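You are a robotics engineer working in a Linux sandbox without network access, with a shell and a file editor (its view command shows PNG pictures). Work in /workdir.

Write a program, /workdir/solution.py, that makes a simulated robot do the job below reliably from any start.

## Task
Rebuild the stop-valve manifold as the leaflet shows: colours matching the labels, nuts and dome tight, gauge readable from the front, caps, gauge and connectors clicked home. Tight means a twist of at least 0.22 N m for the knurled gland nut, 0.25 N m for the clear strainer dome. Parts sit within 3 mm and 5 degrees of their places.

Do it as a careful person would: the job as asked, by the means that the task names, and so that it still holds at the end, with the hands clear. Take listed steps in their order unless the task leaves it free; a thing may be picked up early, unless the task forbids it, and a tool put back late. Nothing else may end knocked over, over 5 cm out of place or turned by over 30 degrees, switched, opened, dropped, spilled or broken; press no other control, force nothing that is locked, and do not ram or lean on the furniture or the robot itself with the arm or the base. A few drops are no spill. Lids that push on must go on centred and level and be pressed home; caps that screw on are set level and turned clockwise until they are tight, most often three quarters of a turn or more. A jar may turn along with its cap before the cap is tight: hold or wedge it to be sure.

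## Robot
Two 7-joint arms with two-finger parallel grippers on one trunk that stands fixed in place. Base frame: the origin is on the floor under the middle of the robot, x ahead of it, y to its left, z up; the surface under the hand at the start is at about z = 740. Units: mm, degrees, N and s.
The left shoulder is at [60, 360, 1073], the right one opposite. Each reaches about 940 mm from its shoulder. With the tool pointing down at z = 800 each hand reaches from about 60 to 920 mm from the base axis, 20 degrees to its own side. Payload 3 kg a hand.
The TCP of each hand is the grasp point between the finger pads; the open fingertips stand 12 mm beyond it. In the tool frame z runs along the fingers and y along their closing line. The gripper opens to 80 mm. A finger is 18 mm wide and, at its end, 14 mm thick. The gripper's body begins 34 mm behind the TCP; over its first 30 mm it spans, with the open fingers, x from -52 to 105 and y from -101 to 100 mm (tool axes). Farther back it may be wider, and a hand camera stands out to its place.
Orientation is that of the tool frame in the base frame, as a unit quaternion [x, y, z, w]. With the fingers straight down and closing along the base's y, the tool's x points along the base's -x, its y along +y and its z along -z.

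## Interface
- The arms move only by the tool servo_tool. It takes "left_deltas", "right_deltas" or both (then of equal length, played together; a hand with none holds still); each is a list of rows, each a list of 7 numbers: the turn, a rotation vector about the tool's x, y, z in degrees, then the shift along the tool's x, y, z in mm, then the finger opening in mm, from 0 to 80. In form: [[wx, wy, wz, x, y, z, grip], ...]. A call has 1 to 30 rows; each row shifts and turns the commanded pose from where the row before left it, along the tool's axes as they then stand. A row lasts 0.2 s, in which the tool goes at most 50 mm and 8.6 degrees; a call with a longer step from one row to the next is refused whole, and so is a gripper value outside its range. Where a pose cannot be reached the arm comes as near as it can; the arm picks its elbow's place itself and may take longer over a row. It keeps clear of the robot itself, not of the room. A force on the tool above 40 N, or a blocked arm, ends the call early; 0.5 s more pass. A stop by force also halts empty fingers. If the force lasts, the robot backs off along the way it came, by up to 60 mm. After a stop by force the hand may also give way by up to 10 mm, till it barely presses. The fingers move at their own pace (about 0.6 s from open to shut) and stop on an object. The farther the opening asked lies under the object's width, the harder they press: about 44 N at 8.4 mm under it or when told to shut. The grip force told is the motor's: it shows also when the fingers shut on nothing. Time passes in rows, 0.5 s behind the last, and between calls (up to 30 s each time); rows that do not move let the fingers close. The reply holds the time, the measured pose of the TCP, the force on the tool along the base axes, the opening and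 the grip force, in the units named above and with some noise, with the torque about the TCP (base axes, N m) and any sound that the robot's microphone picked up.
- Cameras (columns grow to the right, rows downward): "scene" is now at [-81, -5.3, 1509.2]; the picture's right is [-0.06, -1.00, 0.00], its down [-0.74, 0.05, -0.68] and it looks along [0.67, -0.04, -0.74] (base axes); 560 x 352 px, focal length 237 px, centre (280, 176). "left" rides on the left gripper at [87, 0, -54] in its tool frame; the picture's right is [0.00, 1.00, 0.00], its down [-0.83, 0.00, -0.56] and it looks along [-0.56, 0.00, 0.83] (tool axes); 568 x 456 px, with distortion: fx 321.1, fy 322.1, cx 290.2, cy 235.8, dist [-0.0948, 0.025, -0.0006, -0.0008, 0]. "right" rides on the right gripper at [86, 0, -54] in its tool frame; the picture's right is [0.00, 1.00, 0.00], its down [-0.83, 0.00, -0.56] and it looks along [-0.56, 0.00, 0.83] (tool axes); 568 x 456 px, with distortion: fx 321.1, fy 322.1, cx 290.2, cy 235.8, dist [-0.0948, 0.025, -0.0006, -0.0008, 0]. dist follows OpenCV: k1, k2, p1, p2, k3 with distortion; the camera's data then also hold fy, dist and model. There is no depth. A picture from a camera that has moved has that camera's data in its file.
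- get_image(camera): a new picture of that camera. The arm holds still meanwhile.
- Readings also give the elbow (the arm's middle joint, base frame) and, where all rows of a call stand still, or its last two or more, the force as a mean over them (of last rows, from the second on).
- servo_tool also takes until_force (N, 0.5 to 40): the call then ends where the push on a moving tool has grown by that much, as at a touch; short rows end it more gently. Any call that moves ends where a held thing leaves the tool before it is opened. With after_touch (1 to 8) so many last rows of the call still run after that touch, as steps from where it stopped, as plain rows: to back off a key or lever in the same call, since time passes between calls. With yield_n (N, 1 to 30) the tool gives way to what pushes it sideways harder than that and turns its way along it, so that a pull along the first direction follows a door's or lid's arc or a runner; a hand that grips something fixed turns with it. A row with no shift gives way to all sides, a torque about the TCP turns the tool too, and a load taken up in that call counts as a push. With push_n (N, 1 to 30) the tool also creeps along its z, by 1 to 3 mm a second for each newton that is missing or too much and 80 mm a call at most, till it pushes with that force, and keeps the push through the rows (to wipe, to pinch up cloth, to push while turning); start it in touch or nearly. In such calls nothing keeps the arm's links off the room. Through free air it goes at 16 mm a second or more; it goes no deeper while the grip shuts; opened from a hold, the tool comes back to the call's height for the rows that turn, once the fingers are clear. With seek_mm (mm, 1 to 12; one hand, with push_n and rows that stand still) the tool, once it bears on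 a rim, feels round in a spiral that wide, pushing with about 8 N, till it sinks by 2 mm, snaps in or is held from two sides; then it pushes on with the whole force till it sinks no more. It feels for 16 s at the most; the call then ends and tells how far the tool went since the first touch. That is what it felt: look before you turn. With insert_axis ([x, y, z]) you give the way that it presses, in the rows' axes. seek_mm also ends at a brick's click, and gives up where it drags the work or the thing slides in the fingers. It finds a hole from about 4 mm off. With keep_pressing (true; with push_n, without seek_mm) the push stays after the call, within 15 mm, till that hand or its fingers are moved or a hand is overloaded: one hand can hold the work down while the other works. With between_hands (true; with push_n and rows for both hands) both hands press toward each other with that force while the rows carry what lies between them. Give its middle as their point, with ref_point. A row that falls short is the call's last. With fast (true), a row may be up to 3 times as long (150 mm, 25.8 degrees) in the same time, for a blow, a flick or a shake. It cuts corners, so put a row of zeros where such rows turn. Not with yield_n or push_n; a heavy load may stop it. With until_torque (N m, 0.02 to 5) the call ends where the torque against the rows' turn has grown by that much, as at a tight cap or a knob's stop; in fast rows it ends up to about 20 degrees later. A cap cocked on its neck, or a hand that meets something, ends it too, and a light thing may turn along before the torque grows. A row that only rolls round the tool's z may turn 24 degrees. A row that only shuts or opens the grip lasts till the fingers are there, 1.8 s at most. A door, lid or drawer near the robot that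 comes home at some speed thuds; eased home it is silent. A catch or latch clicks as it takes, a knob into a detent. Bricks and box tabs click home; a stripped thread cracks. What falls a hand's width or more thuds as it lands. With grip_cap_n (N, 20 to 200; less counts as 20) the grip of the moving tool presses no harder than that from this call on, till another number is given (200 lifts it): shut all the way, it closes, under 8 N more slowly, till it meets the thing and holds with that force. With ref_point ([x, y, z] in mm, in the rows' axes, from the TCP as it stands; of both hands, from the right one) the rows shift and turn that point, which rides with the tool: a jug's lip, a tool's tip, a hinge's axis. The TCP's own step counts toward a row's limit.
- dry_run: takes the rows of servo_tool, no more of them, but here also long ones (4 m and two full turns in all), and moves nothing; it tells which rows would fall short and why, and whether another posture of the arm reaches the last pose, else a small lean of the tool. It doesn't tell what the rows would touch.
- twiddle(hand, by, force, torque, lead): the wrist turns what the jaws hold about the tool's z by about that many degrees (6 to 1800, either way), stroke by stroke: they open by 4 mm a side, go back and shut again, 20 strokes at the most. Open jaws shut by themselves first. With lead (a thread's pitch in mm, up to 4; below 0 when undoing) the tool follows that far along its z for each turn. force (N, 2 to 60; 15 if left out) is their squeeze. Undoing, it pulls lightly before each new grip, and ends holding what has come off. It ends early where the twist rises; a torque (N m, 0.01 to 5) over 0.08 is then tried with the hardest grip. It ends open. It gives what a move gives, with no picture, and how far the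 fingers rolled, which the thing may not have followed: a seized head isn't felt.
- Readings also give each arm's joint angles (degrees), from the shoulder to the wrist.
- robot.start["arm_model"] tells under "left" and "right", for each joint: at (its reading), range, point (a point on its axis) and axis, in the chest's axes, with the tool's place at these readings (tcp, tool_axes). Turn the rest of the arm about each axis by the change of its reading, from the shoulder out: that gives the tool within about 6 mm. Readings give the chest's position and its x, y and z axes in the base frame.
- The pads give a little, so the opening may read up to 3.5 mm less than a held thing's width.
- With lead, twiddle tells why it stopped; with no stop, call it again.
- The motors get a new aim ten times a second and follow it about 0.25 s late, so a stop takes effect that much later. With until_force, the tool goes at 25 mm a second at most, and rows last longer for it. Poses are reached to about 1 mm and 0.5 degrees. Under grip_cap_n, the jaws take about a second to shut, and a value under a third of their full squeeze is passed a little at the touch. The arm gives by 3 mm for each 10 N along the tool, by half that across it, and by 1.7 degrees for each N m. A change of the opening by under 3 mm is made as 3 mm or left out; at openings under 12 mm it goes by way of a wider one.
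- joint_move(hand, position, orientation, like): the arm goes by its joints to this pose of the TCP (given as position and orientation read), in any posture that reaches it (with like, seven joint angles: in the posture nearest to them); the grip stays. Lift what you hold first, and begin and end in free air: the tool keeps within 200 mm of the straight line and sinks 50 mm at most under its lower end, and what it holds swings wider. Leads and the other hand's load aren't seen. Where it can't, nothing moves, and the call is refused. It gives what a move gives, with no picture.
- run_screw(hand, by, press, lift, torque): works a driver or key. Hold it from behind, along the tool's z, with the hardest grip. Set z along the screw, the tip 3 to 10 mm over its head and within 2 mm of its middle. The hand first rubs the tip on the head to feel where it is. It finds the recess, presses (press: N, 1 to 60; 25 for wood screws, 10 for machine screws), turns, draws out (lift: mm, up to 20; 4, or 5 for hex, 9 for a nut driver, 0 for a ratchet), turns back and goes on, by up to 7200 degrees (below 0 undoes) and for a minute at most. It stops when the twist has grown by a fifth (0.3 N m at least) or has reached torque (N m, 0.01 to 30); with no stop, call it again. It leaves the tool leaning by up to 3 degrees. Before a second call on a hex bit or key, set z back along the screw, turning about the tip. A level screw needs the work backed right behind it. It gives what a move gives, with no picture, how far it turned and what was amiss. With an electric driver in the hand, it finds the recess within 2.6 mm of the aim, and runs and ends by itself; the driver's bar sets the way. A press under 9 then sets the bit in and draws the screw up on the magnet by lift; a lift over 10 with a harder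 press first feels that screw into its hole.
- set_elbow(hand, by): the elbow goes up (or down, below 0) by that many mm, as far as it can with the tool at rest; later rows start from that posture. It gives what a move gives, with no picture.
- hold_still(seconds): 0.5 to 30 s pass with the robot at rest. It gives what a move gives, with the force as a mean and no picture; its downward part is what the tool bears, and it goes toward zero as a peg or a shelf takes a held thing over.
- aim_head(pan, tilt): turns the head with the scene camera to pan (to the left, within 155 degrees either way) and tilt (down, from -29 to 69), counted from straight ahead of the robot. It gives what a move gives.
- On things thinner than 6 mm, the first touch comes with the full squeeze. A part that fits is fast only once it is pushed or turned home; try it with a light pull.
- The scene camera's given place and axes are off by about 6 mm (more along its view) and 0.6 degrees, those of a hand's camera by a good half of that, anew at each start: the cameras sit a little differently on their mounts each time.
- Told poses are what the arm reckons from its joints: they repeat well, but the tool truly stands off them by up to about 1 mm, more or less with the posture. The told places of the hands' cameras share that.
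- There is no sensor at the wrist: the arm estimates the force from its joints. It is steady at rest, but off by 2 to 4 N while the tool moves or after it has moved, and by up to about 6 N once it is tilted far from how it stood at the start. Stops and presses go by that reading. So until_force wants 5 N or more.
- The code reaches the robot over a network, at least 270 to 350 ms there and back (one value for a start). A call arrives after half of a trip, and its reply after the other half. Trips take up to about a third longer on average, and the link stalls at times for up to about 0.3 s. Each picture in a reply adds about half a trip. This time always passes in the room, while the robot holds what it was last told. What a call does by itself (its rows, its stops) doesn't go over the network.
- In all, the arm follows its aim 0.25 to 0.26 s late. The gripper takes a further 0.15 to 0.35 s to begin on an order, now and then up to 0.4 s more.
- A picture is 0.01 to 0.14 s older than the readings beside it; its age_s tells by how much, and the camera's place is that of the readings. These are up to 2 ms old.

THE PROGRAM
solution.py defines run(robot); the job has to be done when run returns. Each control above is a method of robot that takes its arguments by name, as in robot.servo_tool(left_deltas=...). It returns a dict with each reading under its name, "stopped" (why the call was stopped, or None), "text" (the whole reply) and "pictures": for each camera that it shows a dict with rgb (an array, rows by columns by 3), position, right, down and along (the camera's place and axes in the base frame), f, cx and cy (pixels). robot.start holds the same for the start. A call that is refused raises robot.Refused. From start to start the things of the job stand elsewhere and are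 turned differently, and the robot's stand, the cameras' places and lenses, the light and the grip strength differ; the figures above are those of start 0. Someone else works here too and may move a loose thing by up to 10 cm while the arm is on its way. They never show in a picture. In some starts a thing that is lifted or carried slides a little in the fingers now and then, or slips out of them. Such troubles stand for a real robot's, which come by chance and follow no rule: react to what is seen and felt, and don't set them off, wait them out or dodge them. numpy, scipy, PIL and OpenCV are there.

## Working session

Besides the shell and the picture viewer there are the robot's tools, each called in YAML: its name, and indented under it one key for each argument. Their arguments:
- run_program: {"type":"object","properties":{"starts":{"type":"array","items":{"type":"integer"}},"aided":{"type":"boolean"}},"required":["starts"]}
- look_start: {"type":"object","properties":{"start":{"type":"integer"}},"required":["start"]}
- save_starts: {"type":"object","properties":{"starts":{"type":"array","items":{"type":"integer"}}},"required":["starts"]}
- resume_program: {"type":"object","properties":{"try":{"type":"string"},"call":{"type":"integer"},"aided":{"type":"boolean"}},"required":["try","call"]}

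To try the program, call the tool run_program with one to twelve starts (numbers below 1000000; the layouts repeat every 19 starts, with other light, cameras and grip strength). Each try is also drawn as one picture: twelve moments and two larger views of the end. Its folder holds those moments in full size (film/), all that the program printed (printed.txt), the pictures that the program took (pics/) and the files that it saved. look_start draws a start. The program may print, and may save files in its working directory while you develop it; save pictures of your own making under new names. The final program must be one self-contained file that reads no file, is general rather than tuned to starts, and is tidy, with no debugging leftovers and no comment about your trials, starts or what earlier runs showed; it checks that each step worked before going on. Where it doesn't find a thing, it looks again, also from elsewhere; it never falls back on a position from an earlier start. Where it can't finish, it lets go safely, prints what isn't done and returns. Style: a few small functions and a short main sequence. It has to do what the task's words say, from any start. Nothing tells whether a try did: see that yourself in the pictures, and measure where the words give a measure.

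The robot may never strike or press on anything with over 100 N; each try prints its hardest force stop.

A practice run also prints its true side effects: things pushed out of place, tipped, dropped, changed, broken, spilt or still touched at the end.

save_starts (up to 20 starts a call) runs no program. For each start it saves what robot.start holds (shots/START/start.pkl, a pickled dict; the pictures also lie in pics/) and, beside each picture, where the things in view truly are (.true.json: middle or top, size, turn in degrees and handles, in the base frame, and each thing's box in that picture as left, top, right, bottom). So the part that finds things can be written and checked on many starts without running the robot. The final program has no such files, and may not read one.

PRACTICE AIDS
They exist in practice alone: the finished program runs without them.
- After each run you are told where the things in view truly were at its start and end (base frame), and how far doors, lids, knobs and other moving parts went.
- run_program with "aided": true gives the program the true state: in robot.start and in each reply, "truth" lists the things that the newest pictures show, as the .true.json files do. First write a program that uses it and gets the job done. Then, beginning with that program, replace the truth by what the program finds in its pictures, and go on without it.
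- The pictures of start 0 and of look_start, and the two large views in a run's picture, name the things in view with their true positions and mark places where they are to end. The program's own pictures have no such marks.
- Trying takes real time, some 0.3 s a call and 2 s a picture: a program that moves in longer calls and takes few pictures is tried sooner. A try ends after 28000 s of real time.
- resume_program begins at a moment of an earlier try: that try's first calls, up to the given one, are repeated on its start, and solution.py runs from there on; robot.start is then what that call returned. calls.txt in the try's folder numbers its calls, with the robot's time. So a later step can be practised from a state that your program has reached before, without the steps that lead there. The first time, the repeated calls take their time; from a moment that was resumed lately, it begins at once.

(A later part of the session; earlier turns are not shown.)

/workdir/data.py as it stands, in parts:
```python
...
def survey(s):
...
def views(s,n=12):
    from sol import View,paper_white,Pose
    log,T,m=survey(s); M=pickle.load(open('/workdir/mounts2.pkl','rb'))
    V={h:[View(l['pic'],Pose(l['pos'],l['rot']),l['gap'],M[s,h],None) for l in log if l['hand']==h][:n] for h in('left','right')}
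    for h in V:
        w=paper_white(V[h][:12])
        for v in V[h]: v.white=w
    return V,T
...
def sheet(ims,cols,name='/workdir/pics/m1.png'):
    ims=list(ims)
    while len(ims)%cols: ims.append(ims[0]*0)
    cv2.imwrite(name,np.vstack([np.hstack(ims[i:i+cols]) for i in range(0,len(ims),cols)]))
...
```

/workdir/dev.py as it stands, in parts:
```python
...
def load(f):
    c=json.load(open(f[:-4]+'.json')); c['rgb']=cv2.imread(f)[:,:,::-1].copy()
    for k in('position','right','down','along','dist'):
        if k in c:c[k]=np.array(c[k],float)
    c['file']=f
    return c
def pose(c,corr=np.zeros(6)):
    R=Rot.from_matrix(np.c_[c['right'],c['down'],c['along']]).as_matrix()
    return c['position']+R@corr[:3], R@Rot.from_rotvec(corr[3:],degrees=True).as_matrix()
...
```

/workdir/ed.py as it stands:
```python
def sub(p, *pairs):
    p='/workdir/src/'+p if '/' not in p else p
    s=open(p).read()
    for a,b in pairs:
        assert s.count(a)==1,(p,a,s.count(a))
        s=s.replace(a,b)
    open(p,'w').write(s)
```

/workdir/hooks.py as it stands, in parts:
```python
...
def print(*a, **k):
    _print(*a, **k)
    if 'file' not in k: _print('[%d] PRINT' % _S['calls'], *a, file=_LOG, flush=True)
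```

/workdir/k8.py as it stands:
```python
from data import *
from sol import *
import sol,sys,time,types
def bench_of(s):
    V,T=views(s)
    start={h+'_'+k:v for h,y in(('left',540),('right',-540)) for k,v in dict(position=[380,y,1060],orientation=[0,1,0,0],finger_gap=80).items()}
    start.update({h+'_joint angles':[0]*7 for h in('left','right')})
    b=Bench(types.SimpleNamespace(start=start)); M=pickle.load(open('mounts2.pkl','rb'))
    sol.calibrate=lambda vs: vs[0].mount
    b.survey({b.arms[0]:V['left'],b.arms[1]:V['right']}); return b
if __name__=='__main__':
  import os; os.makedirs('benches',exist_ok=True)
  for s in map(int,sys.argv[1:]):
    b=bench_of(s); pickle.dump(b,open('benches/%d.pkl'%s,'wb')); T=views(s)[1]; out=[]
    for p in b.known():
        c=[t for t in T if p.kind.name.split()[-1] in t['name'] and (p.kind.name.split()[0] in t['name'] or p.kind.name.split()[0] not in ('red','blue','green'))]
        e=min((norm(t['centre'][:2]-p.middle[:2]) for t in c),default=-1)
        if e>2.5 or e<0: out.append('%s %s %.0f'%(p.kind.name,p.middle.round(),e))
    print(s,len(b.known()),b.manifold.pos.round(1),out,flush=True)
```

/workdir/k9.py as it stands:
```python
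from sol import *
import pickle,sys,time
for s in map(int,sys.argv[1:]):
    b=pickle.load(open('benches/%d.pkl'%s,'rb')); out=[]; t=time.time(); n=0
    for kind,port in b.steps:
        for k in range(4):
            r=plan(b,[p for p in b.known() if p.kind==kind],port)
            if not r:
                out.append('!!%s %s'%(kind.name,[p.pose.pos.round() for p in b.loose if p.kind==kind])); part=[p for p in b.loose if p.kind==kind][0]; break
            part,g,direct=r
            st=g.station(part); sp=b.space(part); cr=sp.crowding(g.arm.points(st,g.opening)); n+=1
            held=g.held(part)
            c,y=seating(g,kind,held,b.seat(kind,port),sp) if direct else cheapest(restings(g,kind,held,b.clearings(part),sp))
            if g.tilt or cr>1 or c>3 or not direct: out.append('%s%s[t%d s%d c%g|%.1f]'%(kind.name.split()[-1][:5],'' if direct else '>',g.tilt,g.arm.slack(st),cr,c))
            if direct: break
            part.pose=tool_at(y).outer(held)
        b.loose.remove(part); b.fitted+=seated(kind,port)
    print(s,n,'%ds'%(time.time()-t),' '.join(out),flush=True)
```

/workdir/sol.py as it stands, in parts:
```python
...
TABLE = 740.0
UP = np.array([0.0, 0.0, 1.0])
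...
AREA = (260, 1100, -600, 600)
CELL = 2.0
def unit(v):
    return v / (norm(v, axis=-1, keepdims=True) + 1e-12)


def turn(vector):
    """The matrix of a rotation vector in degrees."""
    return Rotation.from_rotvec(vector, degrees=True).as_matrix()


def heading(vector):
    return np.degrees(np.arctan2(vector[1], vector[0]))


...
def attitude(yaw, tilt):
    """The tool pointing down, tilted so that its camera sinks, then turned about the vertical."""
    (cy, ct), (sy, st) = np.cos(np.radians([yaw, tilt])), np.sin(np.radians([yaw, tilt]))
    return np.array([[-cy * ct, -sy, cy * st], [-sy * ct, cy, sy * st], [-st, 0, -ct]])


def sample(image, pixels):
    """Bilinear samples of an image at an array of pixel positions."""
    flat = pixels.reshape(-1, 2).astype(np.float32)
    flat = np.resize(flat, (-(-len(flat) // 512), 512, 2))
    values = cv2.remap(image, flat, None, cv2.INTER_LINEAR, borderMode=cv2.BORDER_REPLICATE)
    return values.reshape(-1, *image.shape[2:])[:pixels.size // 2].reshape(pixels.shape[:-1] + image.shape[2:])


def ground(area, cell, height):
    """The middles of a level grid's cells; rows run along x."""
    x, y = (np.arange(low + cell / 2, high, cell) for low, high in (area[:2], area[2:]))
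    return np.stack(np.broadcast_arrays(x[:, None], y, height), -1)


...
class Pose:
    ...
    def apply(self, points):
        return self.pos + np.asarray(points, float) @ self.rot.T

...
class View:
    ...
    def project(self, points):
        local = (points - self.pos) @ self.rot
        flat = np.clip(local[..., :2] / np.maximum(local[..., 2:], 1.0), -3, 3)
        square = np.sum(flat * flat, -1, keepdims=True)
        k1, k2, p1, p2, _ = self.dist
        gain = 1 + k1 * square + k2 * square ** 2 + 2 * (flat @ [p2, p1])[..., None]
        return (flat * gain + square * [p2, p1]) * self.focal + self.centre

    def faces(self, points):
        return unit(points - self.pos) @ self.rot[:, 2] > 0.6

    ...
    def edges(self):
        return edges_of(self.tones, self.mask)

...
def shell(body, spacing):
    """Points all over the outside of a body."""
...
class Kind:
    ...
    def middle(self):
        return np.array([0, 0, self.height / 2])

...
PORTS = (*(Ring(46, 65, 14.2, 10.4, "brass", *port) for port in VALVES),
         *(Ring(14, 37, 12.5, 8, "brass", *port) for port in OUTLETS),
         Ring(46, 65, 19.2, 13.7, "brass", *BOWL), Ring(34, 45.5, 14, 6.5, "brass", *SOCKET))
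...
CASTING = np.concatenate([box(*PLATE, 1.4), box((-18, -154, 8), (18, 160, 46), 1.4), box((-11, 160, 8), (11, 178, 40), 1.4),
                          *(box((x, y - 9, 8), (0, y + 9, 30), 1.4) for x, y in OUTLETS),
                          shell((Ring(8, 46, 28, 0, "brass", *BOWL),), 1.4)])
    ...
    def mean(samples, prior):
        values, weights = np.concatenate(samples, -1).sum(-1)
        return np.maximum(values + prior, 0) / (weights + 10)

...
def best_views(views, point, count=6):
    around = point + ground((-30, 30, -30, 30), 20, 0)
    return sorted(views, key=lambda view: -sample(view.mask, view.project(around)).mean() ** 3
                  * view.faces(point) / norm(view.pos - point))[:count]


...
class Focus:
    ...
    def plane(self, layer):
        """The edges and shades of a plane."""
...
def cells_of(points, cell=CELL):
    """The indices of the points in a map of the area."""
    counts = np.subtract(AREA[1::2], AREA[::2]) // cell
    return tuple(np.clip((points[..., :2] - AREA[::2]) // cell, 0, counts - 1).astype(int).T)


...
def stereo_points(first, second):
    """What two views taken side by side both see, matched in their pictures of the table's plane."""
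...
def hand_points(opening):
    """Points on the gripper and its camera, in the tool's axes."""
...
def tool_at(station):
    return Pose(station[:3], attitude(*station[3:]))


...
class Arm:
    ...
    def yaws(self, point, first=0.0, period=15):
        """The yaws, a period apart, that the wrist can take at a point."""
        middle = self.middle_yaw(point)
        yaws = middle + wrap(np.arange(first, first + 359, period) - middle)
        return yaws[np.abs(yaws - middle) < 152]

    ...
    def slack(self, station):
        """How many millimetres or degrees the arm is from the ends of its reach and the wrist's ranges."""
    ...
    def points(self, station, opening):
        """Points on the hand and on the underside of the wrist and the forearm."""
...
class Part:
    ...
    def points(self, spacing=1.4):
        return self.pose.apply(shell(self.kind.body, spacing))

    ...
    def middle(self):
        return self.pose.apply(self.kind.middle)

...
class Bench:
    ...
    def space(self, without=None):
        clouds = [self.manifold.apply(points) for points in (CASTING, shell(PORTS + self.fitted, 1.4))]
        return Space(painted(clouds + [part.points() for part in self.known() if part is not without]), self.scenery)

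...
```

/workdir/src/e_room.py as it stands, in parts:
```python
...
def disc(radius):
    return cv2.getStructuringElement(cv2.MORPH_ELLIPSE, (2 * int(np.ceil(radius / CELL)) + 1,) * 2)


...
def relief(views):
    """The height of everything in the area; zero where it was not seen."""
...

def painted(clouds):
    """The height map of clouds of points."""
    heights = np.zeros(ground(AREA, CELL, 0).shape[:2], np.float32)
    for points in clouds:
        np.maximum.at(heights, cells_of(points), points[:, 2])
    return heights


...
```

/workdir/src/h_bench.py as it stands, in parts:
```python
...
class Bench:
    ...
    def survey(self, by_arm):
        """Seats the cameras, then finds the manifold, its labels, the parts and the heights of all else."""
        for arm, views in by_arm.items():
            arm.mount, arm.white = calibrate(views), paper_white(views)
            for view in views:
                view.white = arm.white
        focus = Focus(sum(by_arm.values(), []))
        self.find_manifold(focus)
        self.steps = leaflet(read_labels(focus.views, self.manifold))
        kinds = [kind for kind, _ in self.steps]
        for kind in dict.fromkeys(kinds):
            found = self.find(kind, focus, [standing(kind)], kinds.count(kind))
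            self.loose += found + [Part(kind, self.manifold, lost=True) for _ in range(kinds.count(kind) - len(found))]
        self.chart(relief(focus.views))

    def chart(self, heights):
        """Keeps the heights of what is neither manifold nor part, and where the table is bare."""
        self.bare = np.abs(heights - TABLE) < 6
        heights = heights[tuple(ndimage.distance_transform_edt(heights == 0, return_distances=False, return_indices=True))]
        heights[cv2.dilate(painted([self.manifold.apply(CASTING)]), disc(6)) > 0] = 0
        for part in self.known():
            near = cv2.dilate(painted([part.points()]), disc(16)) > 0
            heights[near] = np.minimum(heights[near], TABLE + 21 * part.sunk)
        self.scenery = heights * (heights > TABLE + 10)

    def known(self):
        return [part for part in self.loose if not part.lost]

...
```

```bash
cd /workdir && (python3 k9.py 0 2 6 8 17 18 1 3 4 > k9a.txt &) ; python3 k9.py 5 7 9 10 11 12 13 14 15 16; sleep 20; cat k9a.txt; cat > t31.py <<'X'
from data import *; from sol import *
import sys
ims=[]
for s,xy in ((17,(895,178)),(18,(925,-364))):
    b=pickle.load(open('benches/%d.pkl'%s,'rb')); V,T=views(s)
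    p=min(b.loose,key=lambda p:norm(p.middle[:2]-xy)); print(s,p.kind.name,p.pose.pos,[(q.kind.name,q.pose.pos.round()) for q in b.loose if norm(q.middle-p.middle)<130])
    v=best_views(V['left']+V['right'],p.middle)[0]; im=v.rgb[:,:,::-1].copy(); c=v.project(p.middle).astype(int); cv2.circle(im,tuple(c),22,(0,0,255),1)
    h=b.space().heights; i,j=cells_of(p.middle); h=np.pad(h,100)[i+100-76:i+100+76,j+100-76:j+100+76][::-1,::-1]
    hm=cv2.applyColorMap(np.uint8(np.clip((h-740)/200,0,1)*255),cv2.COLORMAP_TURBO); hm=cv2.resize(hm,None,fx=3,fy=3,interpolation=0)
    ims.append(np.hstack([im,hm]))
cv2.imwrite('pics/m1.png',np.vstack(ims))
X
python3 t31.py
```

```text
5 20 19s nut>[t0 s36 c0.5|0.4] dome[t0 s7 c1.5|0.3] conne[t5 s49 c0.5|1.5] conne[t0 s50 c1.5|1.0]
7 19 16s cartr[t5 s7 c0|0.8] nut[t0 s41 c4|0.8]
9 20 18s strai>[t-30 s4 c4|2.7] gauge[t0 s46 c4|0.7] conne[t0 s39 c1.5|1.0]
10 21 21s cartr[t5 s6 c0.5|0.8] cartr[t-25 s7 c0.5|2.4] cartr[t15 s7 c0|2.2] nut>[t0 s44 c0.5|0.5] dome>[t5 s12 c0|1.0] gauge[t0 s41 c1.5|1.5] conne[t0 s52 c1.5|1.0]
11 19 18s cartr[t5 s14 c0.5|2.2] cartr[t15 s16 c0|2.2] gauge[t0 s40 c1.5|1.5] conne[t0 s47 c1.5|1.1]
12 19 18s strai[t10 s29 c1.5|1.5] gauge[t0 s48 c1.5|1.3] conne[t0 s51 c1.5|1.8] conne[t0 s39 c1.5|1.0]
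13 20 20s nut>[t0 s38 c0|0.5] gauge[t0 s46 c1.5|1.3] conne[t0 s49 c4|0.9]
14 20 21s cartr[t10 s14 c0.5|1.5] nut>[t0 s36 c0.5|0.5] conne[t0 s49 c1.5|1.9] conne[t0 s47 c1.5|1.0]
15 21 21s cartr[t20 s10 c0.5|2.3] nut>[t0 s39 c0|0.5] dome>[t10 s16 c0|1.9] gauge[t0 s50 c1.5|1.3] conne[t0 s36 c1.5|1.3] conne[t-5 s16 c0.5|1.9] conne[t0 s21 c1.5|1.0]
16 19 14s cartr[t10 s14 c0.5|1.3] nut[t0 s34 c1.5|1.8] gauge[t0 s18 c1.5|1.1] conne[t0 s51 c1.5|1.6]
0 21 20s cartr[t10 s7 c0|1.2] ring>[t0 s40 c0|0.4] strai>[t35 s4 c16.8913|3.8] gauge[t0 s25 c1.5|1.8] conne[t-10 s15 c0.5|1.9]
2 20 20s cartr[t5 s16 c0.5|2.2] cartr[t5 s40 c0|2.7] dome>[t10 s12 c17.3171|2.0] gauge[t0 s44 c4|1.2]
6 21 20s cartr>[t30 s10 c22.3335|3.4] cartr[t10 s10 c0.5|1.4] nut[t0 s39 c1.5|2.1] ring>[t0 s47 c0|0.4] strai[t5 s12 c0.5|0.8] gauge[t0 s27 c4|1.7] conne[t-5 s15 c1.5|1.7] conne[t0 s4 c4|0.8]
8 22 21s cartr>[t40 s3 c20.2314|4.2] cartr[t-25 s8 c0.5|2.3] nut>[t0 s42 c0.5|0.5] dome>[t15 s13 c0|2.4] gauge[t0 s40 c1.5|1.5] conne[t0 s40 c1.5|1.8] conne[t0 s53 c1.5|1.0]
17 19 18s !!blue cartridge [array([895., 178., 739.])] cartr[t5 s33 c0|1.2] nut>[t0 s39 c0|0.4] handw[t0 s45 c1.5|1.0] gauge[t0 s44 c1.5|1.4] conne[t0 s49 c1.5|1.9] conne[t0 s34 c1.5|1.0]
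18 19 20s cartr[t20 s7 c0.5|2.5] nut>[t0 s43 c0.5|0.5] !!sealing ring [array([ 925., -364.,  741.])] strai[t20 s4 c0.5|2.5] gauge[t0 s50 c1.5|0.8] conne[t0 s33 c1.5|1.8] conne[t0 s52 c4|0.8]
1 21 21s cartr[t5 s28 c0|2.6] cartr[t-25 s9 c0.5|2.3] nut>[t0 s45 c0.5|0.5] dome>[t15 s7 c0.5|2.3] gauge[t0 s52 c4|1.3] conne[t5 s20 c0.5|1.4] conne[t0 s44 c4|0.3]
3 20 18s nut>[t0 s46 c0.5|0.5] cap[t0 s32 c1.5|1.8] gauge[t10 s31 c4|2.8] conne[t10 s24 c1.5|1.6] conne[t10 s9 c1.5|1.6] conne[t20 s8 c1.5|4.6]
4 20 19s cartr[t5 s33 c0.5|1.2] nut>[t0 s37 c0.5|0.5] cap[t0 s31 c1.5|1.8] gauge[t-5 s40 c1.5|1.8] conne[t0 s51 c1.5|1.9] conne[t0 s49 c4|0.9]
17 blue cartridge [894.71992573 177.63340448 738.97341623] [('blue cartridge', array([895., 178., 739.])), ('green cartridge', array([804., 115., 740.])), ('dome', array([813., 186., 738.]))]
18 sealing ring [ 924.75159523 -363.58904998  740.83533002] [('handwheel', array([ 830., -397.,  741.])), ('sealing ring', array([ 925., -364.,  741.]))]
```

View /workdir/pics/m1.png

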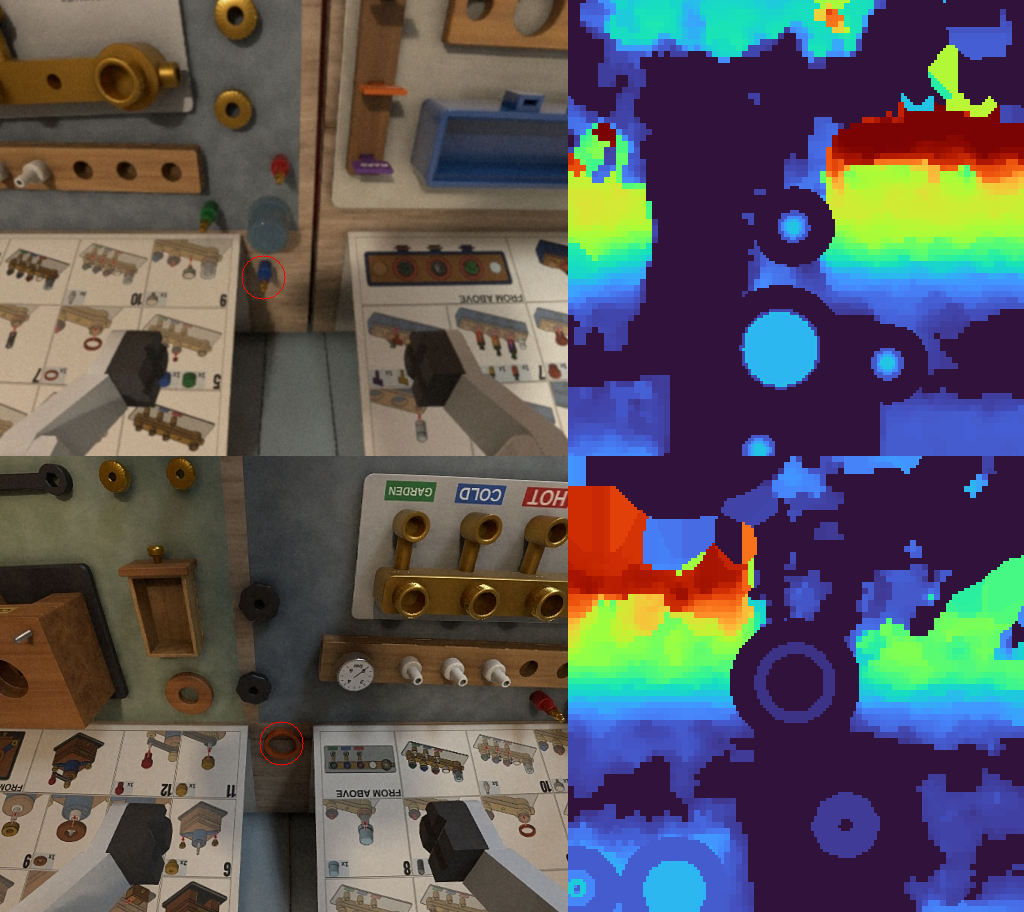

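```bash
cd /workdir && cat > t32.py <<'X'
from data import *; from sol import *
np.set_printoptions(precision=0,suppress=True,linewidth=220)
names=set()
for s in range(19):
    try: log,T,m=survey(s)
    except Exception as e: print(s,e); continue
    names|={t['name'] for t in T}
print(names)
for s,y in((17,100),(18,-300),(0,0)):
    V,T=views(s); P=[]
    for vs in V.values():
        for a,b in zip(vs,vs[1:]):
            if abs(a.pos[0]-b.pos[0])<10 and 40<abs(a.pos[1]-b.pos[1])<100:
                p=stereo_points(a,b); p=p[(abs(p[:,1]-y)<15)&(p[:,0]>800)]
                if len(p)>50: print(s,a.pos,[(h,round(np.median(p[abs(p[:,2]-740-h)<3,0]))) for h in range(20,240,20) if np.sum(abs(p[:,2]-740-h)<3)>15])
X
python3 t32.py; ls shots | head -30
```

```text
{'clear strainer dome', 'red valve cartridge', 'orange sealing ring', 'blue index cap', 'green index cap', 'green valve cartridge', 'white hose connector', 'red index cap', 'blue valve cartridge', 'gauze strainer', 'black handwheel', 'knurled gland nut'}
17 [ 323.  351. 1084.] [(80, 886), (100, 912), (120, 909)]
17 [ 323.  281. 1085.] [(20, 819), (40, 859), (60, 872), (80, 880), (100, 894), (120, 895)]
17 [ 323.  212. 1084.] [(20, 803), (40, 855), (60, 876), (80, 899), (100, 897), (120, 901)]
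17 [ 323.  141. 1084.] [(20, 850), (40, 871), (60, 906), (80, 898), (100, 903), (120, 887)]
17 [ 323.   72. 1084.] [(20, 841), (40, 852), (60, 891), (80, 910), (100, 900), (120, 893)]
17 [ 614.    2. 1084.] [(20, 1123), (40, 867), (60, 1261), (80, 909), (100, 899), (120, 910), (160, 1040), (180, 947)]
17 [ 613.   71. 1085.] [(20, 846), (40, 863), (100, 900), (140, 916), (160, 928), (180, 944), (200, 957)]
17 [ 613.  141. 1085.] [(20, 807), (40, 856), (60, 881), (100, 898), (120, 905), (140, 918), (160, 927), (180, 942), (200, 951)]
17 [ 613.  210. 1084.] [(20, 845), (40, 856), (60, 884), (80, 893), (100, 890), (180, 965), (200, 950)]
17 [ 613.  283. 1084.] [(20, 845), (40, 867), (60, 888), (80, 900), (100, 895), (140, 1080)]
17 [ 320. -350. 1083.] [(20, 841), (40, 837)]
17 [ 320. -139. 1083.] [(100, 896), (120, 893)]
17 [ 321.  -69. 1083.] [(20, 822), (40, 864), (60, 871), (100, 903), (120, 883)]
17 [ 610.    0. 1082.] [(20, 810), (80, 896), (100, 892)]
17 [ 610.  -69. 1083.] [(20, 854), (40, 865), (60, 1254), (120, 1173)]
17 [ 610. -139. 1083.] [(20, 848), (40, 861), (60, 1307), (80, 883), (100, 904), (120, 910)]
17 [ 610. -209. 1083.] []
17 [ 610. -278. 1083.] []
18 [ 319.  277. 1086.] [(20, 889)]
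18 [ 318.  208. 1086.] [(20, 888), (40, 904)]
18 [ 320.  137. 1086.] []
18 [ 609.   -3. 1087.] [(20, 836), (40, 917), (60, 926), (80, 938), (100, 951), (120, 961)]
18 [ 608.  207. 1086.] []
18 [ 324. -353. 1079.] [(20, 894), (40, 879), (60, 896), (80, 909), (100, 920)]
18 [ 324. -282. 1078.] [(20, 919), (40, 932), (60, 947), (80, 954)]
18 [ 324. -212. 1077.] [(20, 911), (40, 918), (60, 935), (80, 943)]
18 [ 323. -142. 1078.] [(40, 905), (60, 915), (80, 931), (100, 937)]
18 [ 324.  -73. 1077.] [(80, 931), (100, 938)]
18 [ 614.   -3. 1077.] [(20, 910), (40, 920), (60, 943), (80, 940), (100, 951)]
18 [ 614.  -72. 1078.] [(20, 893), (40, 905), (60, 922), (80, 928)]
18 [ 614. -142. 1077.] [(20, 905), (40, 910), (60, 920), (80, 934), (100, 946), (180, 992)]
18 [ 614. -212. 1078.] [(20, 895), (40, 913), (80, 936), (100, 947), (120, 958), (140, 972), (160, 988), (180, 993)]
18 [ 614. -282. 1077.] [(20, 881), (40, 908), (60, 924), (80, 933), (100, 944), (120, 964), (140, 967), (160, 978), (180, 992)]
0 [ 321.  350. 1086.] [(100, 967)]
0 [ 323.  281. 1087.] [(60, 919), (100, 942)]
0 [ 322.  211. 1087.] [(20, 898), (40, 904), (60, 909), (80, 929), (100, 935)]
0 [ 321.  141. 1086.] [(20, 904), (40, 910), (60, 940), (80, 951), (100, 959)]
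0 [ 322.   70. 1087.] [(20, 905), (40, 922), (60, 930), (80, 946), (100, 953)]
0 [ 612.    2. 1086.] [(20, 1327), (40, 906), (60, 920), (100, 946), (120, 955), (180, 992)]
0 [ 611.   71. 1087.] [(20, 897), (40, 906), (60, 918), (100, 951), (120, 972), (160, 977), (180, 983), (200, 993)]
0 [ 612.  140. 1087.] [(20, 909), (40, 916), (60, 927), (180, 1011)]
0 [ 612.  211. 1087.] [(20, 895), (40, 908), (60, 921)]
0 [ 612.  281. 1087.] [(20, 903), (40, 916), (60, 930), (100, 959), (120, 968)]
0 [ 319. -278. 1086.] [(60, 961), (80, 965)]
0 [ 318. -209. 1085.] [(20, 919), (40, 909), (60, 924), (80, 934), (100, 943)]
0 [ 319. -139. 1086.] [(20, 898), (40, 913), (60, 917), (80, 937), (100, 931)]
0 [ 318.  -69. 1085.] [(20, 929), (40, 912), (60, 927), (80, 966)]
0 [ 608.    0. 1084.] [(40, 911), (60, 923), (80, 942), (100, 952), (120, 960), (180, 994)]
0 [ 608.  -69. 1086.] [(40, 907), (60, 918), (80, 932), (100, 942), (220, 800)]
0 [ 609. -139. 1085.] [(20, 1385), (40, 910), (60, 926), (100, 1145)]
0 [ 608. -208. 1085.] [(20, 889), (40, 906), (60, 919), (80, 932), (100, 933)]
0 [ 609. -279. 1085.] [(20, 814), (40, 910), (60, 929), (80, 942), (100, 950)]
0
1
10
11
12
13
14
15
16
17
18
2
3
4
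5
6
7
8
9
```

```bash
cd /workdir && python3 - <<'X'
import cv2,glob,numpy as np
ims=[]
for s in (17,18,6,8):
    f=glob.glob('runs/01[012]_start%d/pics/000_scene.png'%s)[0]; im=cv2.imread(f)[40:230,120:480]; ims.append(cv2.resize(im,None,fx=1.8,fy=1.8,interpolation=cv2.INTER_CUBIC))
cv2.imwrite('pics/m1.png',np.vstack([np.hstack(ims[:2]),np.hstack(ims[2:])]))
X
```

```text
(no output)
```

View /workdir/pics/m1.png

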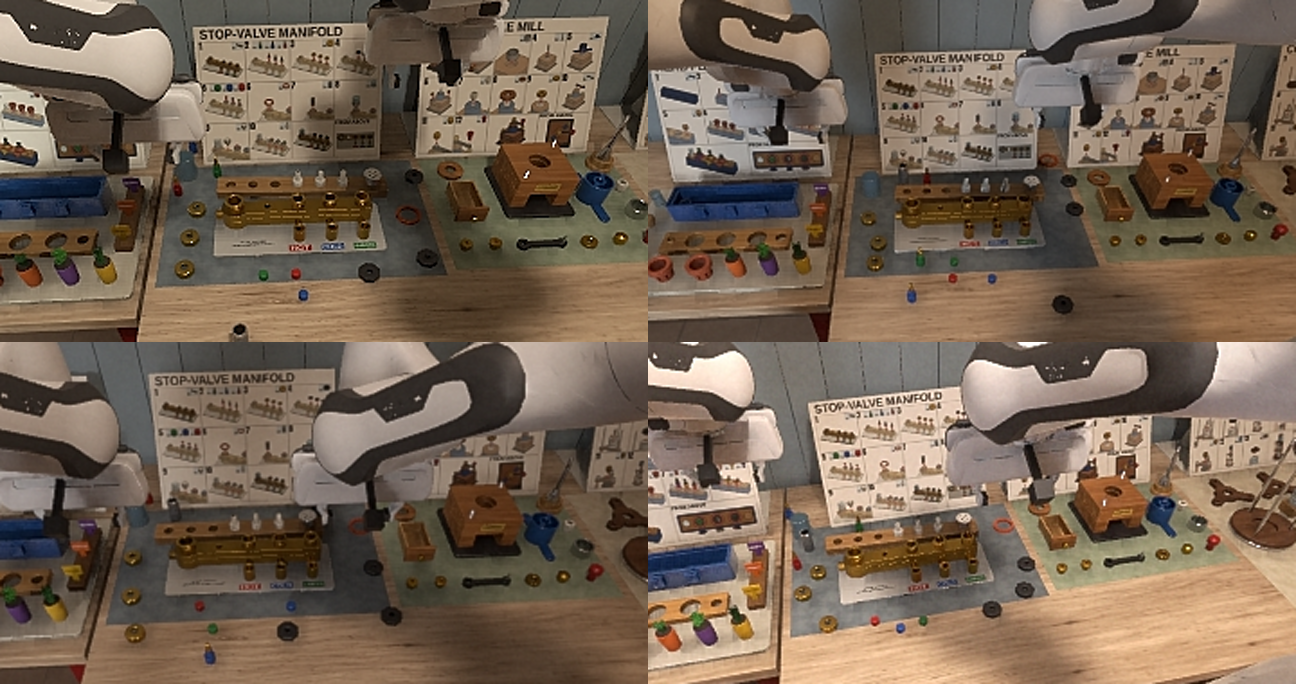

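```bash
cd /workdir && cat > t33.py <<'X'
from data import *; from sol import *
ims=[]
for s in (17,18,6,8,0,2):
    b=pickle.load(open('benches/%d.pkl'%s,'rb')); V,T=views(s); m=b.manifold
    y,h=np.meshgrid(np.arange(600,-600,-1.),np.arange(270,-10,-1.)); P=m.apply(np.stack([185+0.577*h,y,h],-1)); tot=1e-6; 
    for v in V['left']+V['right']:
        px=v.project(P); w=(sample(v.mask,px)*v.faces(P)/norm(P-v.pos,axis=-1)**4*1e10)[...,None]
        tot=tot+np.dstack([sample(v.rgb,px)/v.white*w,w])
    im=np.uint8(np.clip(tot[...,2::-1]/tot[...,3:]*200,0,255)).copy()
    for k in range(-600,600,50): cv2.line(im,(600-k,270),(600-k,280),(0,0,255)); cv2.putText(im,str(k),(600-k-12,265),0,.33,(0,255,255))
    cv2.putText(im,'%d %s %.1f'%(s,m.pos.round(),heading(m.rot[:,0])),(2,14),0,.5,(0,255,0)); ims.append(im[::1])
cv2.imwrite('pics/m1.png',np.vstack(ims[:4]))
X
python3 t33.py
```

```text
(no output)
```

View /workdir/pics/m1.png

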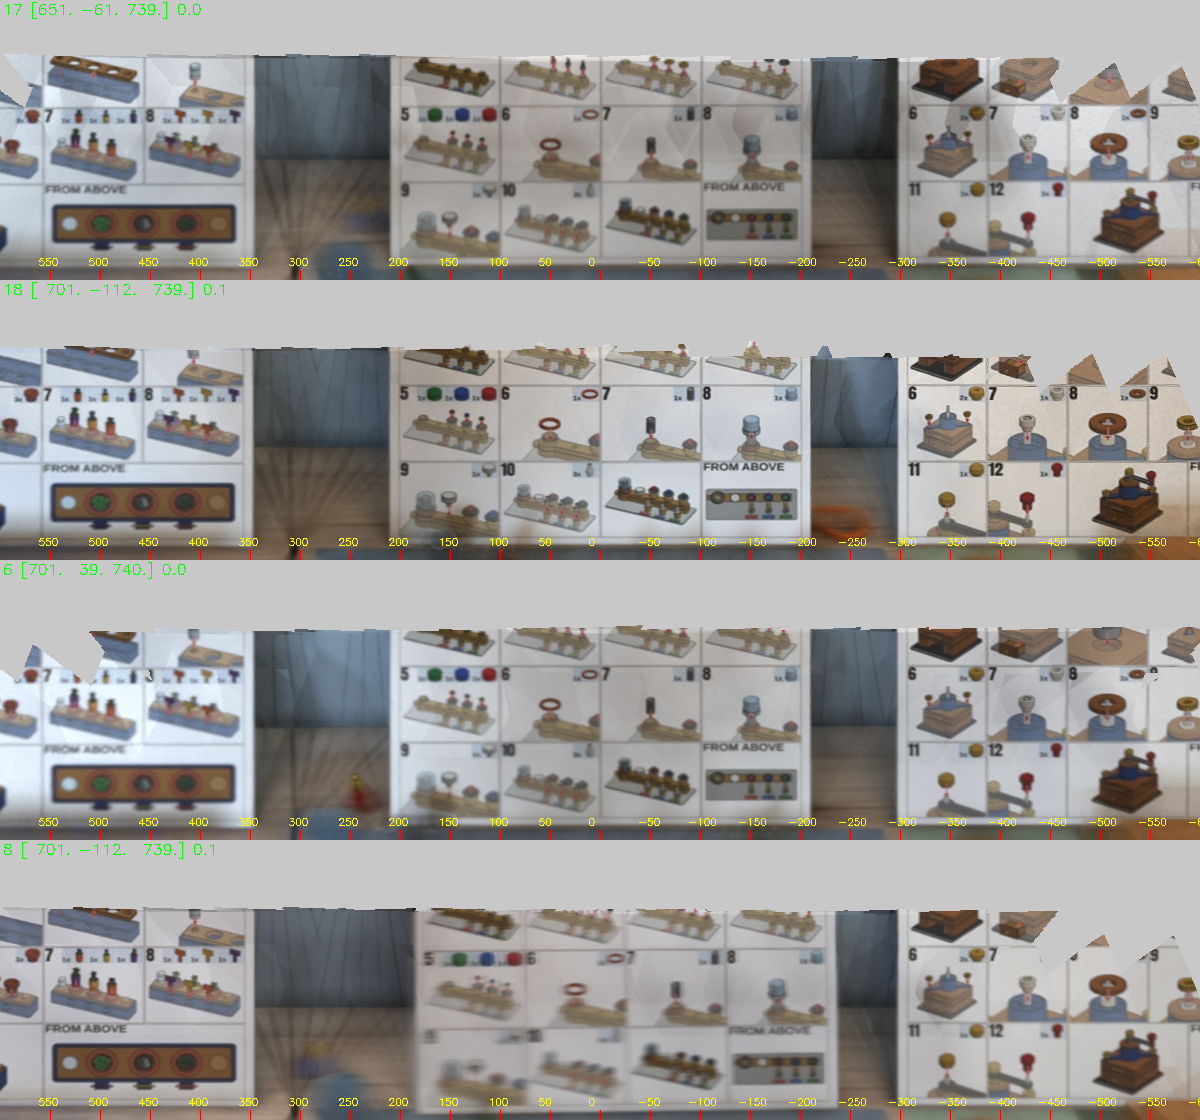

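```bash
cd /workdir && cat > t34.py <<'X'
from data import *; from sol import *
import sol,sys
from scipy.spatial import cKDTree
np.set_printoptions(precision=1,suppress=True)
def att(yaw,tilt,bank): return attitude(yaw,tilt)@turn([bank,0,0])
sol.tool_at=lambda s:Pose(s[:3],att(s[3],s[4],s[5]))
def explore(s,xy,remove=(),edges=(-297,-210,210,345)):
    b=pickle.load(open('benches/%d.pkl'%s,'rb')); m=b.manifold
    p=min(b.loose,key=lambda p:norm(p.middle[:2]-xy)); order=[k for k,_ in b.steps]
    others=[q for q in b.loose if q is not p and order.index(q.kind)>=order.index(p.kind) and q.kind.name not in remove and norm(q.middle-p.middle)<300]
    y,h=np.meshgrid(np.arange(-500,600,2.),np.arange(0,290,2.)); P=np.stack([185+.577*h,y,h],-1)[(y<=edges[0])|((y>=edges[1])&(y<=edges[2]))|(y>=edges[3])]
    G=ground(AREA,CELL,0); G[...,2]=b.scenery; G=G[(b.scenery>0)&(G[...,0]<m.pos[0]+170)]
    tree=cKDTree(np.concatenate([m.apply(P),m.apply(CASTING),m.apply(shell(PORTS,2)),G]+[q.points(2) for q in others]))
    arm=b.arms[int(xy[1]<0)]; res=[]
    for yaw in arm.yaws(p.middle):
      for tilt in range(-60,41,10):
        for bank in range(-30,31,5):
          rot=att(yaw,tilt,bank)
          if p.kind.wall and abs(tilt)>20: continue
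          for h,w in p.kind.grips:
           for wall in {p.kind.wall,-p.kind.wall}:
            pos=p.pose.apply(h*UP)+wall*unit(rot[:,1]*(1,1,0))-3*rot[:,2]; st=np.r_[pos,yaw,tilt,bank]
            st[2]+=max(0,741-sol.tool_at(st).apply(hand_points(w+8))[:,2].min())
            sl=arm.slack(st)
            if sl<1 or st[2]>pos[2]+2: continue
            pts=arm.points(st,w+8); d=tree.query(pts,distance_upper_bound=20)[0]
            res.append((min(d.min(),20),yaw,tilt,bank,h,wall,sl))
    print(s,p.kind.name,p.pose.pos,'without',remove)
    for bk in range(0,31,5):
        r=sorted([x for x in res if abs(x[3])==bk],key=lambda x:-min(x[0],10)+abs(x[2])/100)[:2]
        print('   bank',bk,*['clear %.1f yaw %.0f tilt %d bank %d h%d wall %d slack %.0f |'%x for x in r],flush=True)
if sys.argv[1]=='a':
    explore(17,(895,178)); explore(17,(895,178),('dome','green cartridge')); explore(18,(925,-364))
else:
    for s in (0,2,6,8):
        b=pickle.load(open('benches/%d.pkl'%s,'rb')); print(s,b.manifold.pos,[(p.kind.name,(p.pose.pos-b.manifold.pos).round()[:2]) for p in b.loose if p.pose.pos[0]>b.manifold.pos[0]+110 and not p.sunk])
X
python3 t34.py b; timeout 550 python3 t34.py a
```

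```text
0 [700.8  37.7 739.9] [('blue cartridge', array([152.,  89.])), ('sealing ring', array([ 117., -277.])), ('strainer', array([248., 266.]))]
2 [650.9 -61.  738.2] [('blue cartridge', array([141.,  95.])), ('green cartridge', array([146., 269.])), ('dome', array([204., 259.]))]
6 [700.9  38.6 740. ] [('red cartridge', array([218., 246.])), ('green cartridge', array([ 146., -154.])), ('strainer', array([152., 174.])), ('dome', array([150., 264.]))]
8 [ 700.8 -111.9  739.5] [('blue cartridge', array([238., 288.])), ('green cartridge', array([147., 112.])), ('dome', array([167., 256.]))]
17 blue cartridge [894.7 177.6 739. ] without ()
   bank 0 clear 6.0 yaw -60 tilt 30 bank 0 h46 wall 0 slack 4 | clear 2.2 yaw -60 tilt 30 bank 0 h33 wall 0 slack 1 |
   bank 5 clear 2.6 yaw -60 tilt 30 bank -5 h46 wall 0 slack 14 | clear 1.2 yaw -30 tilt 20 bank -5 h46 wall 0 slack 10 |
   bank 10 clear 1.7 yaw -75 tilt 20 bank -10 h46 wall 0 slack 2 | clear 1.1 yaw -45 tilt 30 bank -10 h46 wall 0 slack 8 |
   bank 15 clear 1.5 yaw 90 tilt -20 bank 15 h46 wall 0 slack 4 | clear 1.5 yaw -60 tilt 20 bank -15 h46 wall 0 slack 18 |
   bank 20 clear 0.9 yaw -75 tilt 0 bank -20 h46 wall 0 slack 2 | clear 1.0 yaw 45 tilt 10 bank 20 h46 wall 0 slack 14 |
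   bank 25 clear 1.2 yaw -60 tilt 20 bank -25 h46 wall 0 slack 6 | clear 0.8 yaw 75 tilt 0 bank 25 h46 wall 0 slack 20 |
   bank 30 clear 1.1 yaw 45 tilt -10 bank 30 h46 wall 0 slack 3 | clear 1.0 yaw -135 tilt 10 bank -30 h46 wall 0 slack 3 |
17 blue cartridge [894.7 177.6 739. ] without ('dome', 'green cartridge')
   bank 0 clear 6.0 yaw -60 tilt 30 bank 0 h46 wall 0 slack 4 | clear 2.2 yaw -60 tilt 30 bank 0 h33 wall 0 slack 1 |
   bank 5 clear 2.7 yaw -60 tilt 30 bank -5 h33 wall 0 slack 11 | clear 2.6 yaw -60 tilt 30 bank -5 h46 wall 0 slack 14 |
   bank 10 clear 1.7 yaw -75 tilt 20 bank -10 h46 wall 0 slack 2 | clear 1.4 yaw -60 tilt 30 bank -10 h33 wall 0 slack 16 |
   bank 15 clear 10.2 yaw 90 tilt -20 bank 15 h46 wall 0 slack 4 | clear 14.0 yaw 90 tilt -30 bank 15 h46 wall 0 slack 5 |
   bank 20 clear 16.9 yaw 75 tilt -10 bank 20 h33 wall 0 slack 4 | clear 16.1 yaw 75 tilt -10 bank 20 h46 wall 0 slack 7 |
   bank 25 clear 18.0 yaw 75 tilt -10 bank 25 h33 wall 0 slack 15 | clear 16.2 yaw 75 tilt -10 bank 25 h46 wall 0 slack 18 |
   bank 30 clear 18.1 yaw 75 tilt -10 bank 30 h33 wall 0 slack 16 | clear 16.3 yaw 75 tilt -10 bank 30 h46 wall 0 slack 16 |
18 sealing ring [ 924.8 -363.6  740.8] without ()
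   bank 0
   bank 5 clear 0.8 yaw 150 tilt -20 bank 5 h12 wall 21 slack 2 | clear 0.7 yaw 30 tilt 20 bank 5 h12 wall 21 slack 2 |
   bank 10
   bank 15 clear 13.9 yaw 90 tilt 0 bank 15 h12 wall 21 slack 2 | clear 13.9 yaw -90 tilt 0 bank -15 h12 wall -21 slack 2 |
   bank 20
   bank 25
   bank 30
```

```bash
cd /workdir && cat > t35.py <<'X'
from data import *; from sol import *
import sys,time
def boards(views, behind):
    slope, feet = np.tan(np.radians(30)), behind + np.arange(0, 81, 3)
    rise, y, _ = np.moveaxis(ground((30, 140, *AREA[2:]), CELL, 0), -1, 0)
    greys = []
    for foot in feet:
        points, total = np.dstack([foot + slope * rise, y, TABLE + rise]), 1e-9
        for view in views:
            weight = view.faces(points) * (300 / norm(points - view.pos, axis=-1)) ** 4
            total = total + sample(view.masked, view.project(points)) * weight[..., None] / [*view.white, 255]
        greys.append(total[..., :3].min(-1) / total[..., 3])
    sharp = ndimage.uniform_filter1d(np.square(np.diff(greys, axis=1)).sum(1), 41)
    best = sharp.argmax(0)
    im=np.take_along_axis(np.array(greys),best[None,None],0)[0]
    return feet[best]-behind+145, im, sharp.max(0)/sharp.mean(0)
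ims=[]
for s in map(int,sys.argv[2:]):
    b=pickle.load(open('benches/%d.pkl'%s,'rb')); V,T=views(s); m=b.manifold; t=time.time()
    f,im,q=boards(V['left']+V['right'],m.pos[0]+145)
    pickle.dump((f,im,q),open('/tmp/board%d.pkl'%s,'wb'))
    p=np.percentile(im,75,0); print(s,time.time()-t,flush=True)
X
(python3 t35.py a 0 1 2 3 4 5 6 7 8 9 > /tmp/a.txt &); python3 t35.py b 10 11 12 13 14 15 16 17 18; sleep 25; cat > t36.py <<'X'
import pickle,numpy as np,cv2
ims=[]
for s in range(19):
    f,im,q=pickle.load(open('/tmp/board%d.pkl'%s,'rb')); p=np.percentile(im,75,0)
    a=cv2.cvtColor(np.uint8(np.clip(im[::-1]*200,0,255)),cv2.COLOR_GRAY2BGR); g=np.full((55,600,3),30,np.uint8)
    g[27]=80
    for c,v in (((0,255,0),p*54),((0,0,255),(f-145)/81*54)): cv2.polylines(g,[np.c_[np.arange(600),54-np.clip(v,0,54)].astype(np.int32)],False,c)
    a=np.vstack([a,g])[:,::-1].copy(); cv2.putText(a,str(s),(2,12),0,.45,(0,255,255)); ims.append(a)
ims.append(ims[0]*0)
cv2.imwrite('pics/m1.png',np.hstack([np.vstack(ims[:10]),np.vstack(ims[10:])]))
X
python3 t36.py
```

```text
10 3.5341079235076904
11 3.6006875038146973
12 3.4072930812835693
13 3.4705920219421387
14 3.6837809085845947
15 3.3597517013549805
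16 3.809967517852783
17 3.6032021045684814
18 3.6985490322113037
```

View /workdir/pics/m1.png

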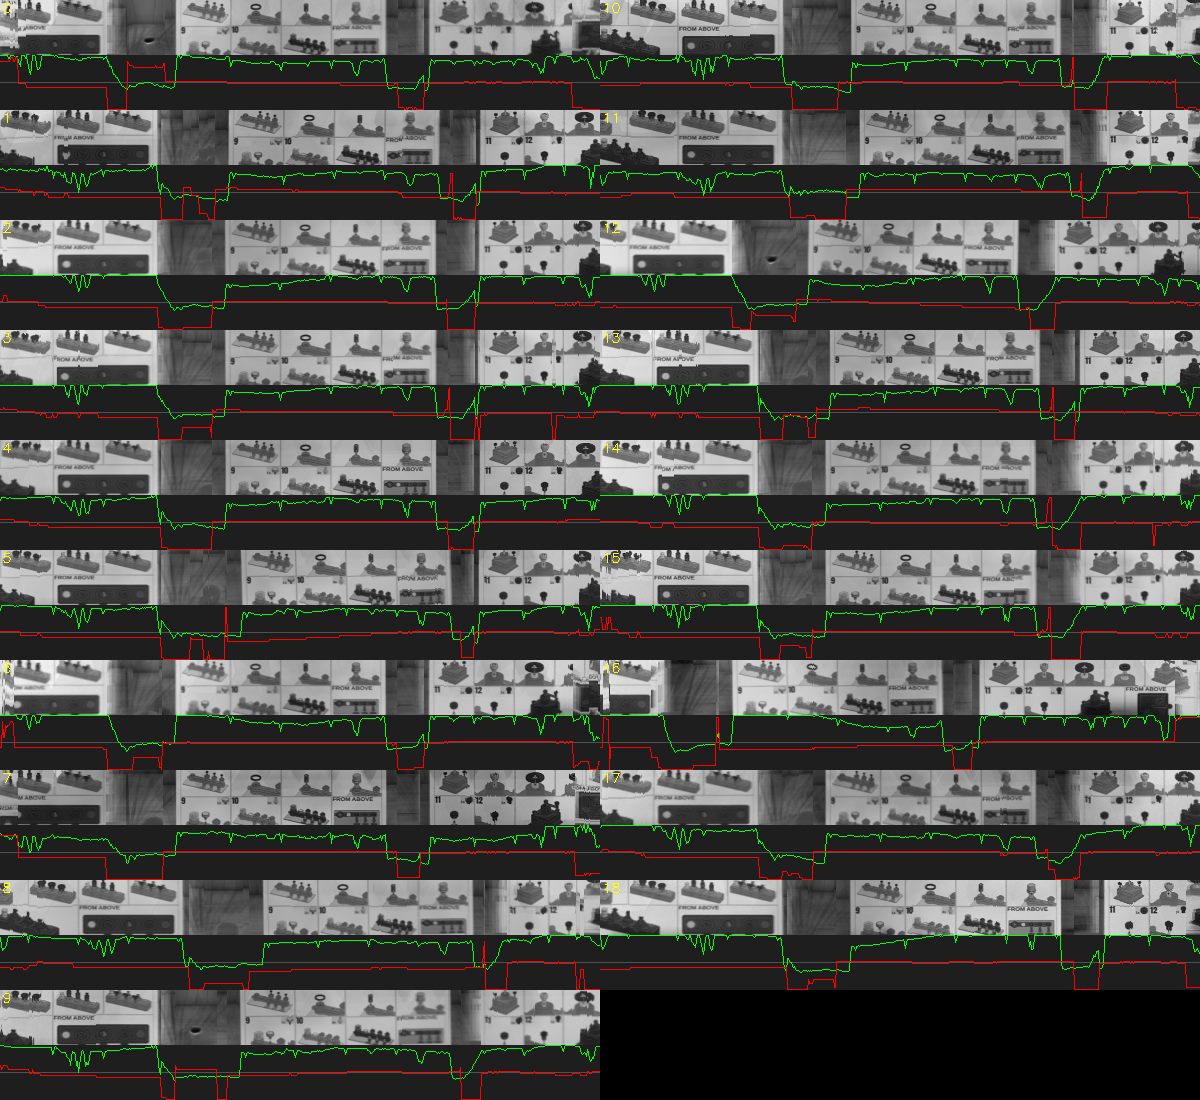

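```bash
cd /workdir && python3 - <<'X'
from ed import sub
sub('e_room.py',('''def painted(clouds):''','''def mosaic(views, points):
    """How white the views show points, up to about 1."""
    total = 1e-9
    for view in views:
        weight = view.faces(points) * (300 / norm(points - view.pos, axis=-1)) ** 4
        total = total + sample(view.masked, view.project(points)) * weight[..., None] / [*view.white, 255]
    return total[..., :3].min(-1) / total[..., 3]


def leaflets(views, nearest):
    """The height map of the leaflets that lean back behind the work: white paper that is sharp on a leaning plane."""
    slope, feet = np.tan(np.radians(30)), nearest + np.arange(0, 81, 3)
    rise, y, _ = np.moveaxis(ground((30, 140, *AREA[2:]), CELL, 0), -1, 0)
    greys = [mosaic(views, np.dstack([foot + slope * rise, y, TABLE + rise])) for foot in feet]
    white = ndimage.grey_closing(np.percentile(greys, 75, axis=1), (1, 11))
    paper = white > np.percentile(white, [10, 60]).mean()
    sharp = ndimage.uniform_filter1d(np.square(np.diff(greys, axis=1)).sum(1), 31)
    best = ndimage.median_filter(filled(sharp.argmax(0), ndimage.binary_erosion(paper.all(0), iterations=8)), 31)
    heights = np.minimum(ground(AREA, CELL, 0)[..., 0] - feet[best], 290 * slope) / slope
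    return np.float32((TABLE + heights) * (heights > 0) * paper[best, np.arange(len(best))])


def filled(values, known):
    """The values, each unknown one replaced by the nearest that is known."""
    return values[tuple(ndimage.distance_transform_edt(~known, return_distances=False, return_indices=True))]


def painted(clouds):'''))
sub('h_bench.py',("        self.chart(relief(focus.views))\n","        self.chart(relief(focus.views), leaflets(focus.views, self.manifold.pos[0] + 145))\n"),
("    def chart(self, heights):","    def chart(self, heights, boards):"),
("        heights = heights[tuple(ndimage.distance_transform_edt(heights == 0, return_distances=False, return_indices=True))]\n        heights[cv2.dilate(painted([self.manifold.apply(CASTING)]), disc(6)) > 0] = 0\n",
"        heights = filled(heights, heights > 0)\n        heights[cv2.dilate(painted([self.manifold.apply(CASTING)]), disc(6)) + cv2.dilate(boards, disc(24)) > 0] = 0\n"),
("        self.scenery = heights * (heights > TABLE + 10)","        self.scenery = np.maximum(heights * (heights > TABLE + 10), boards)"))
X
python3 build.py; (python3 k8.py 17 18 0 2 6 8 13 7 1 > k8a.txt 2>&1 &) ; python3 k8.py 3 4 5 9 10 11 12 14 15 16 > k8b.txt 2>&1; sleep 5; cat k8a.txt k8b.txt | cut -c1-30 | tr '\n' ';'; cat > t37.py <<'X'
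from data import *; from sol import *
ims=[]
for s in (0,2,5,6,8,11,17,18):
    b=pickle.load(open('benches/%d.pkl'%s,'rb')); h=b.space().heights[::-1,::-1][20:220]
    hm=cv2.applyColorMap(np.uint8(np.clip((h-740)/250,0,1)*255),cv2.COLORMAP_TURBO); cv2.putText(hm,str(s),(2,195),0,.6,(255,255,255)); ims.append(hm)
sheet(ims,2)
X
python3 t37.py
```

```text
17 19 [650.7 -61.5 739.2] ['ga;18 19 [ 701.5 -112.   738.9] [;0 19 [700.8  37.7 739.9] ['dom;2 19 [650.9 -61.  738.2] ['gau;6 19 [700.9  38.6 740. ] ['dom;8 19 [ 700.8 -111.9  739.5] [';13 19 [650.7 -61.8 738.9] ['ga;7 19 [650.9  38.  739. ] ['gau;1 19 [700.8 -62.4 738.1] ['gau;3 19 [701.  -62.3 739.2] ['dom;4 19 [651.  -61.9 739. ] ['dom;5 19 [650.6 -60.9 738.8] ['dom;9 19 [650.5 -62.1 739.3] ['dom;10 19 [ 700.7 -112.5  739.2] [;11 19 [ 651.3 -112.1  738.2] [;12 19 [650.4 -11.2 739.3] ['do;14 19 [650.6 -61.1 739.8] ['do;15 19 [701.3 -62.1 739. ] ['do;16 19 [650.4 138.  739.3] ['do;
```

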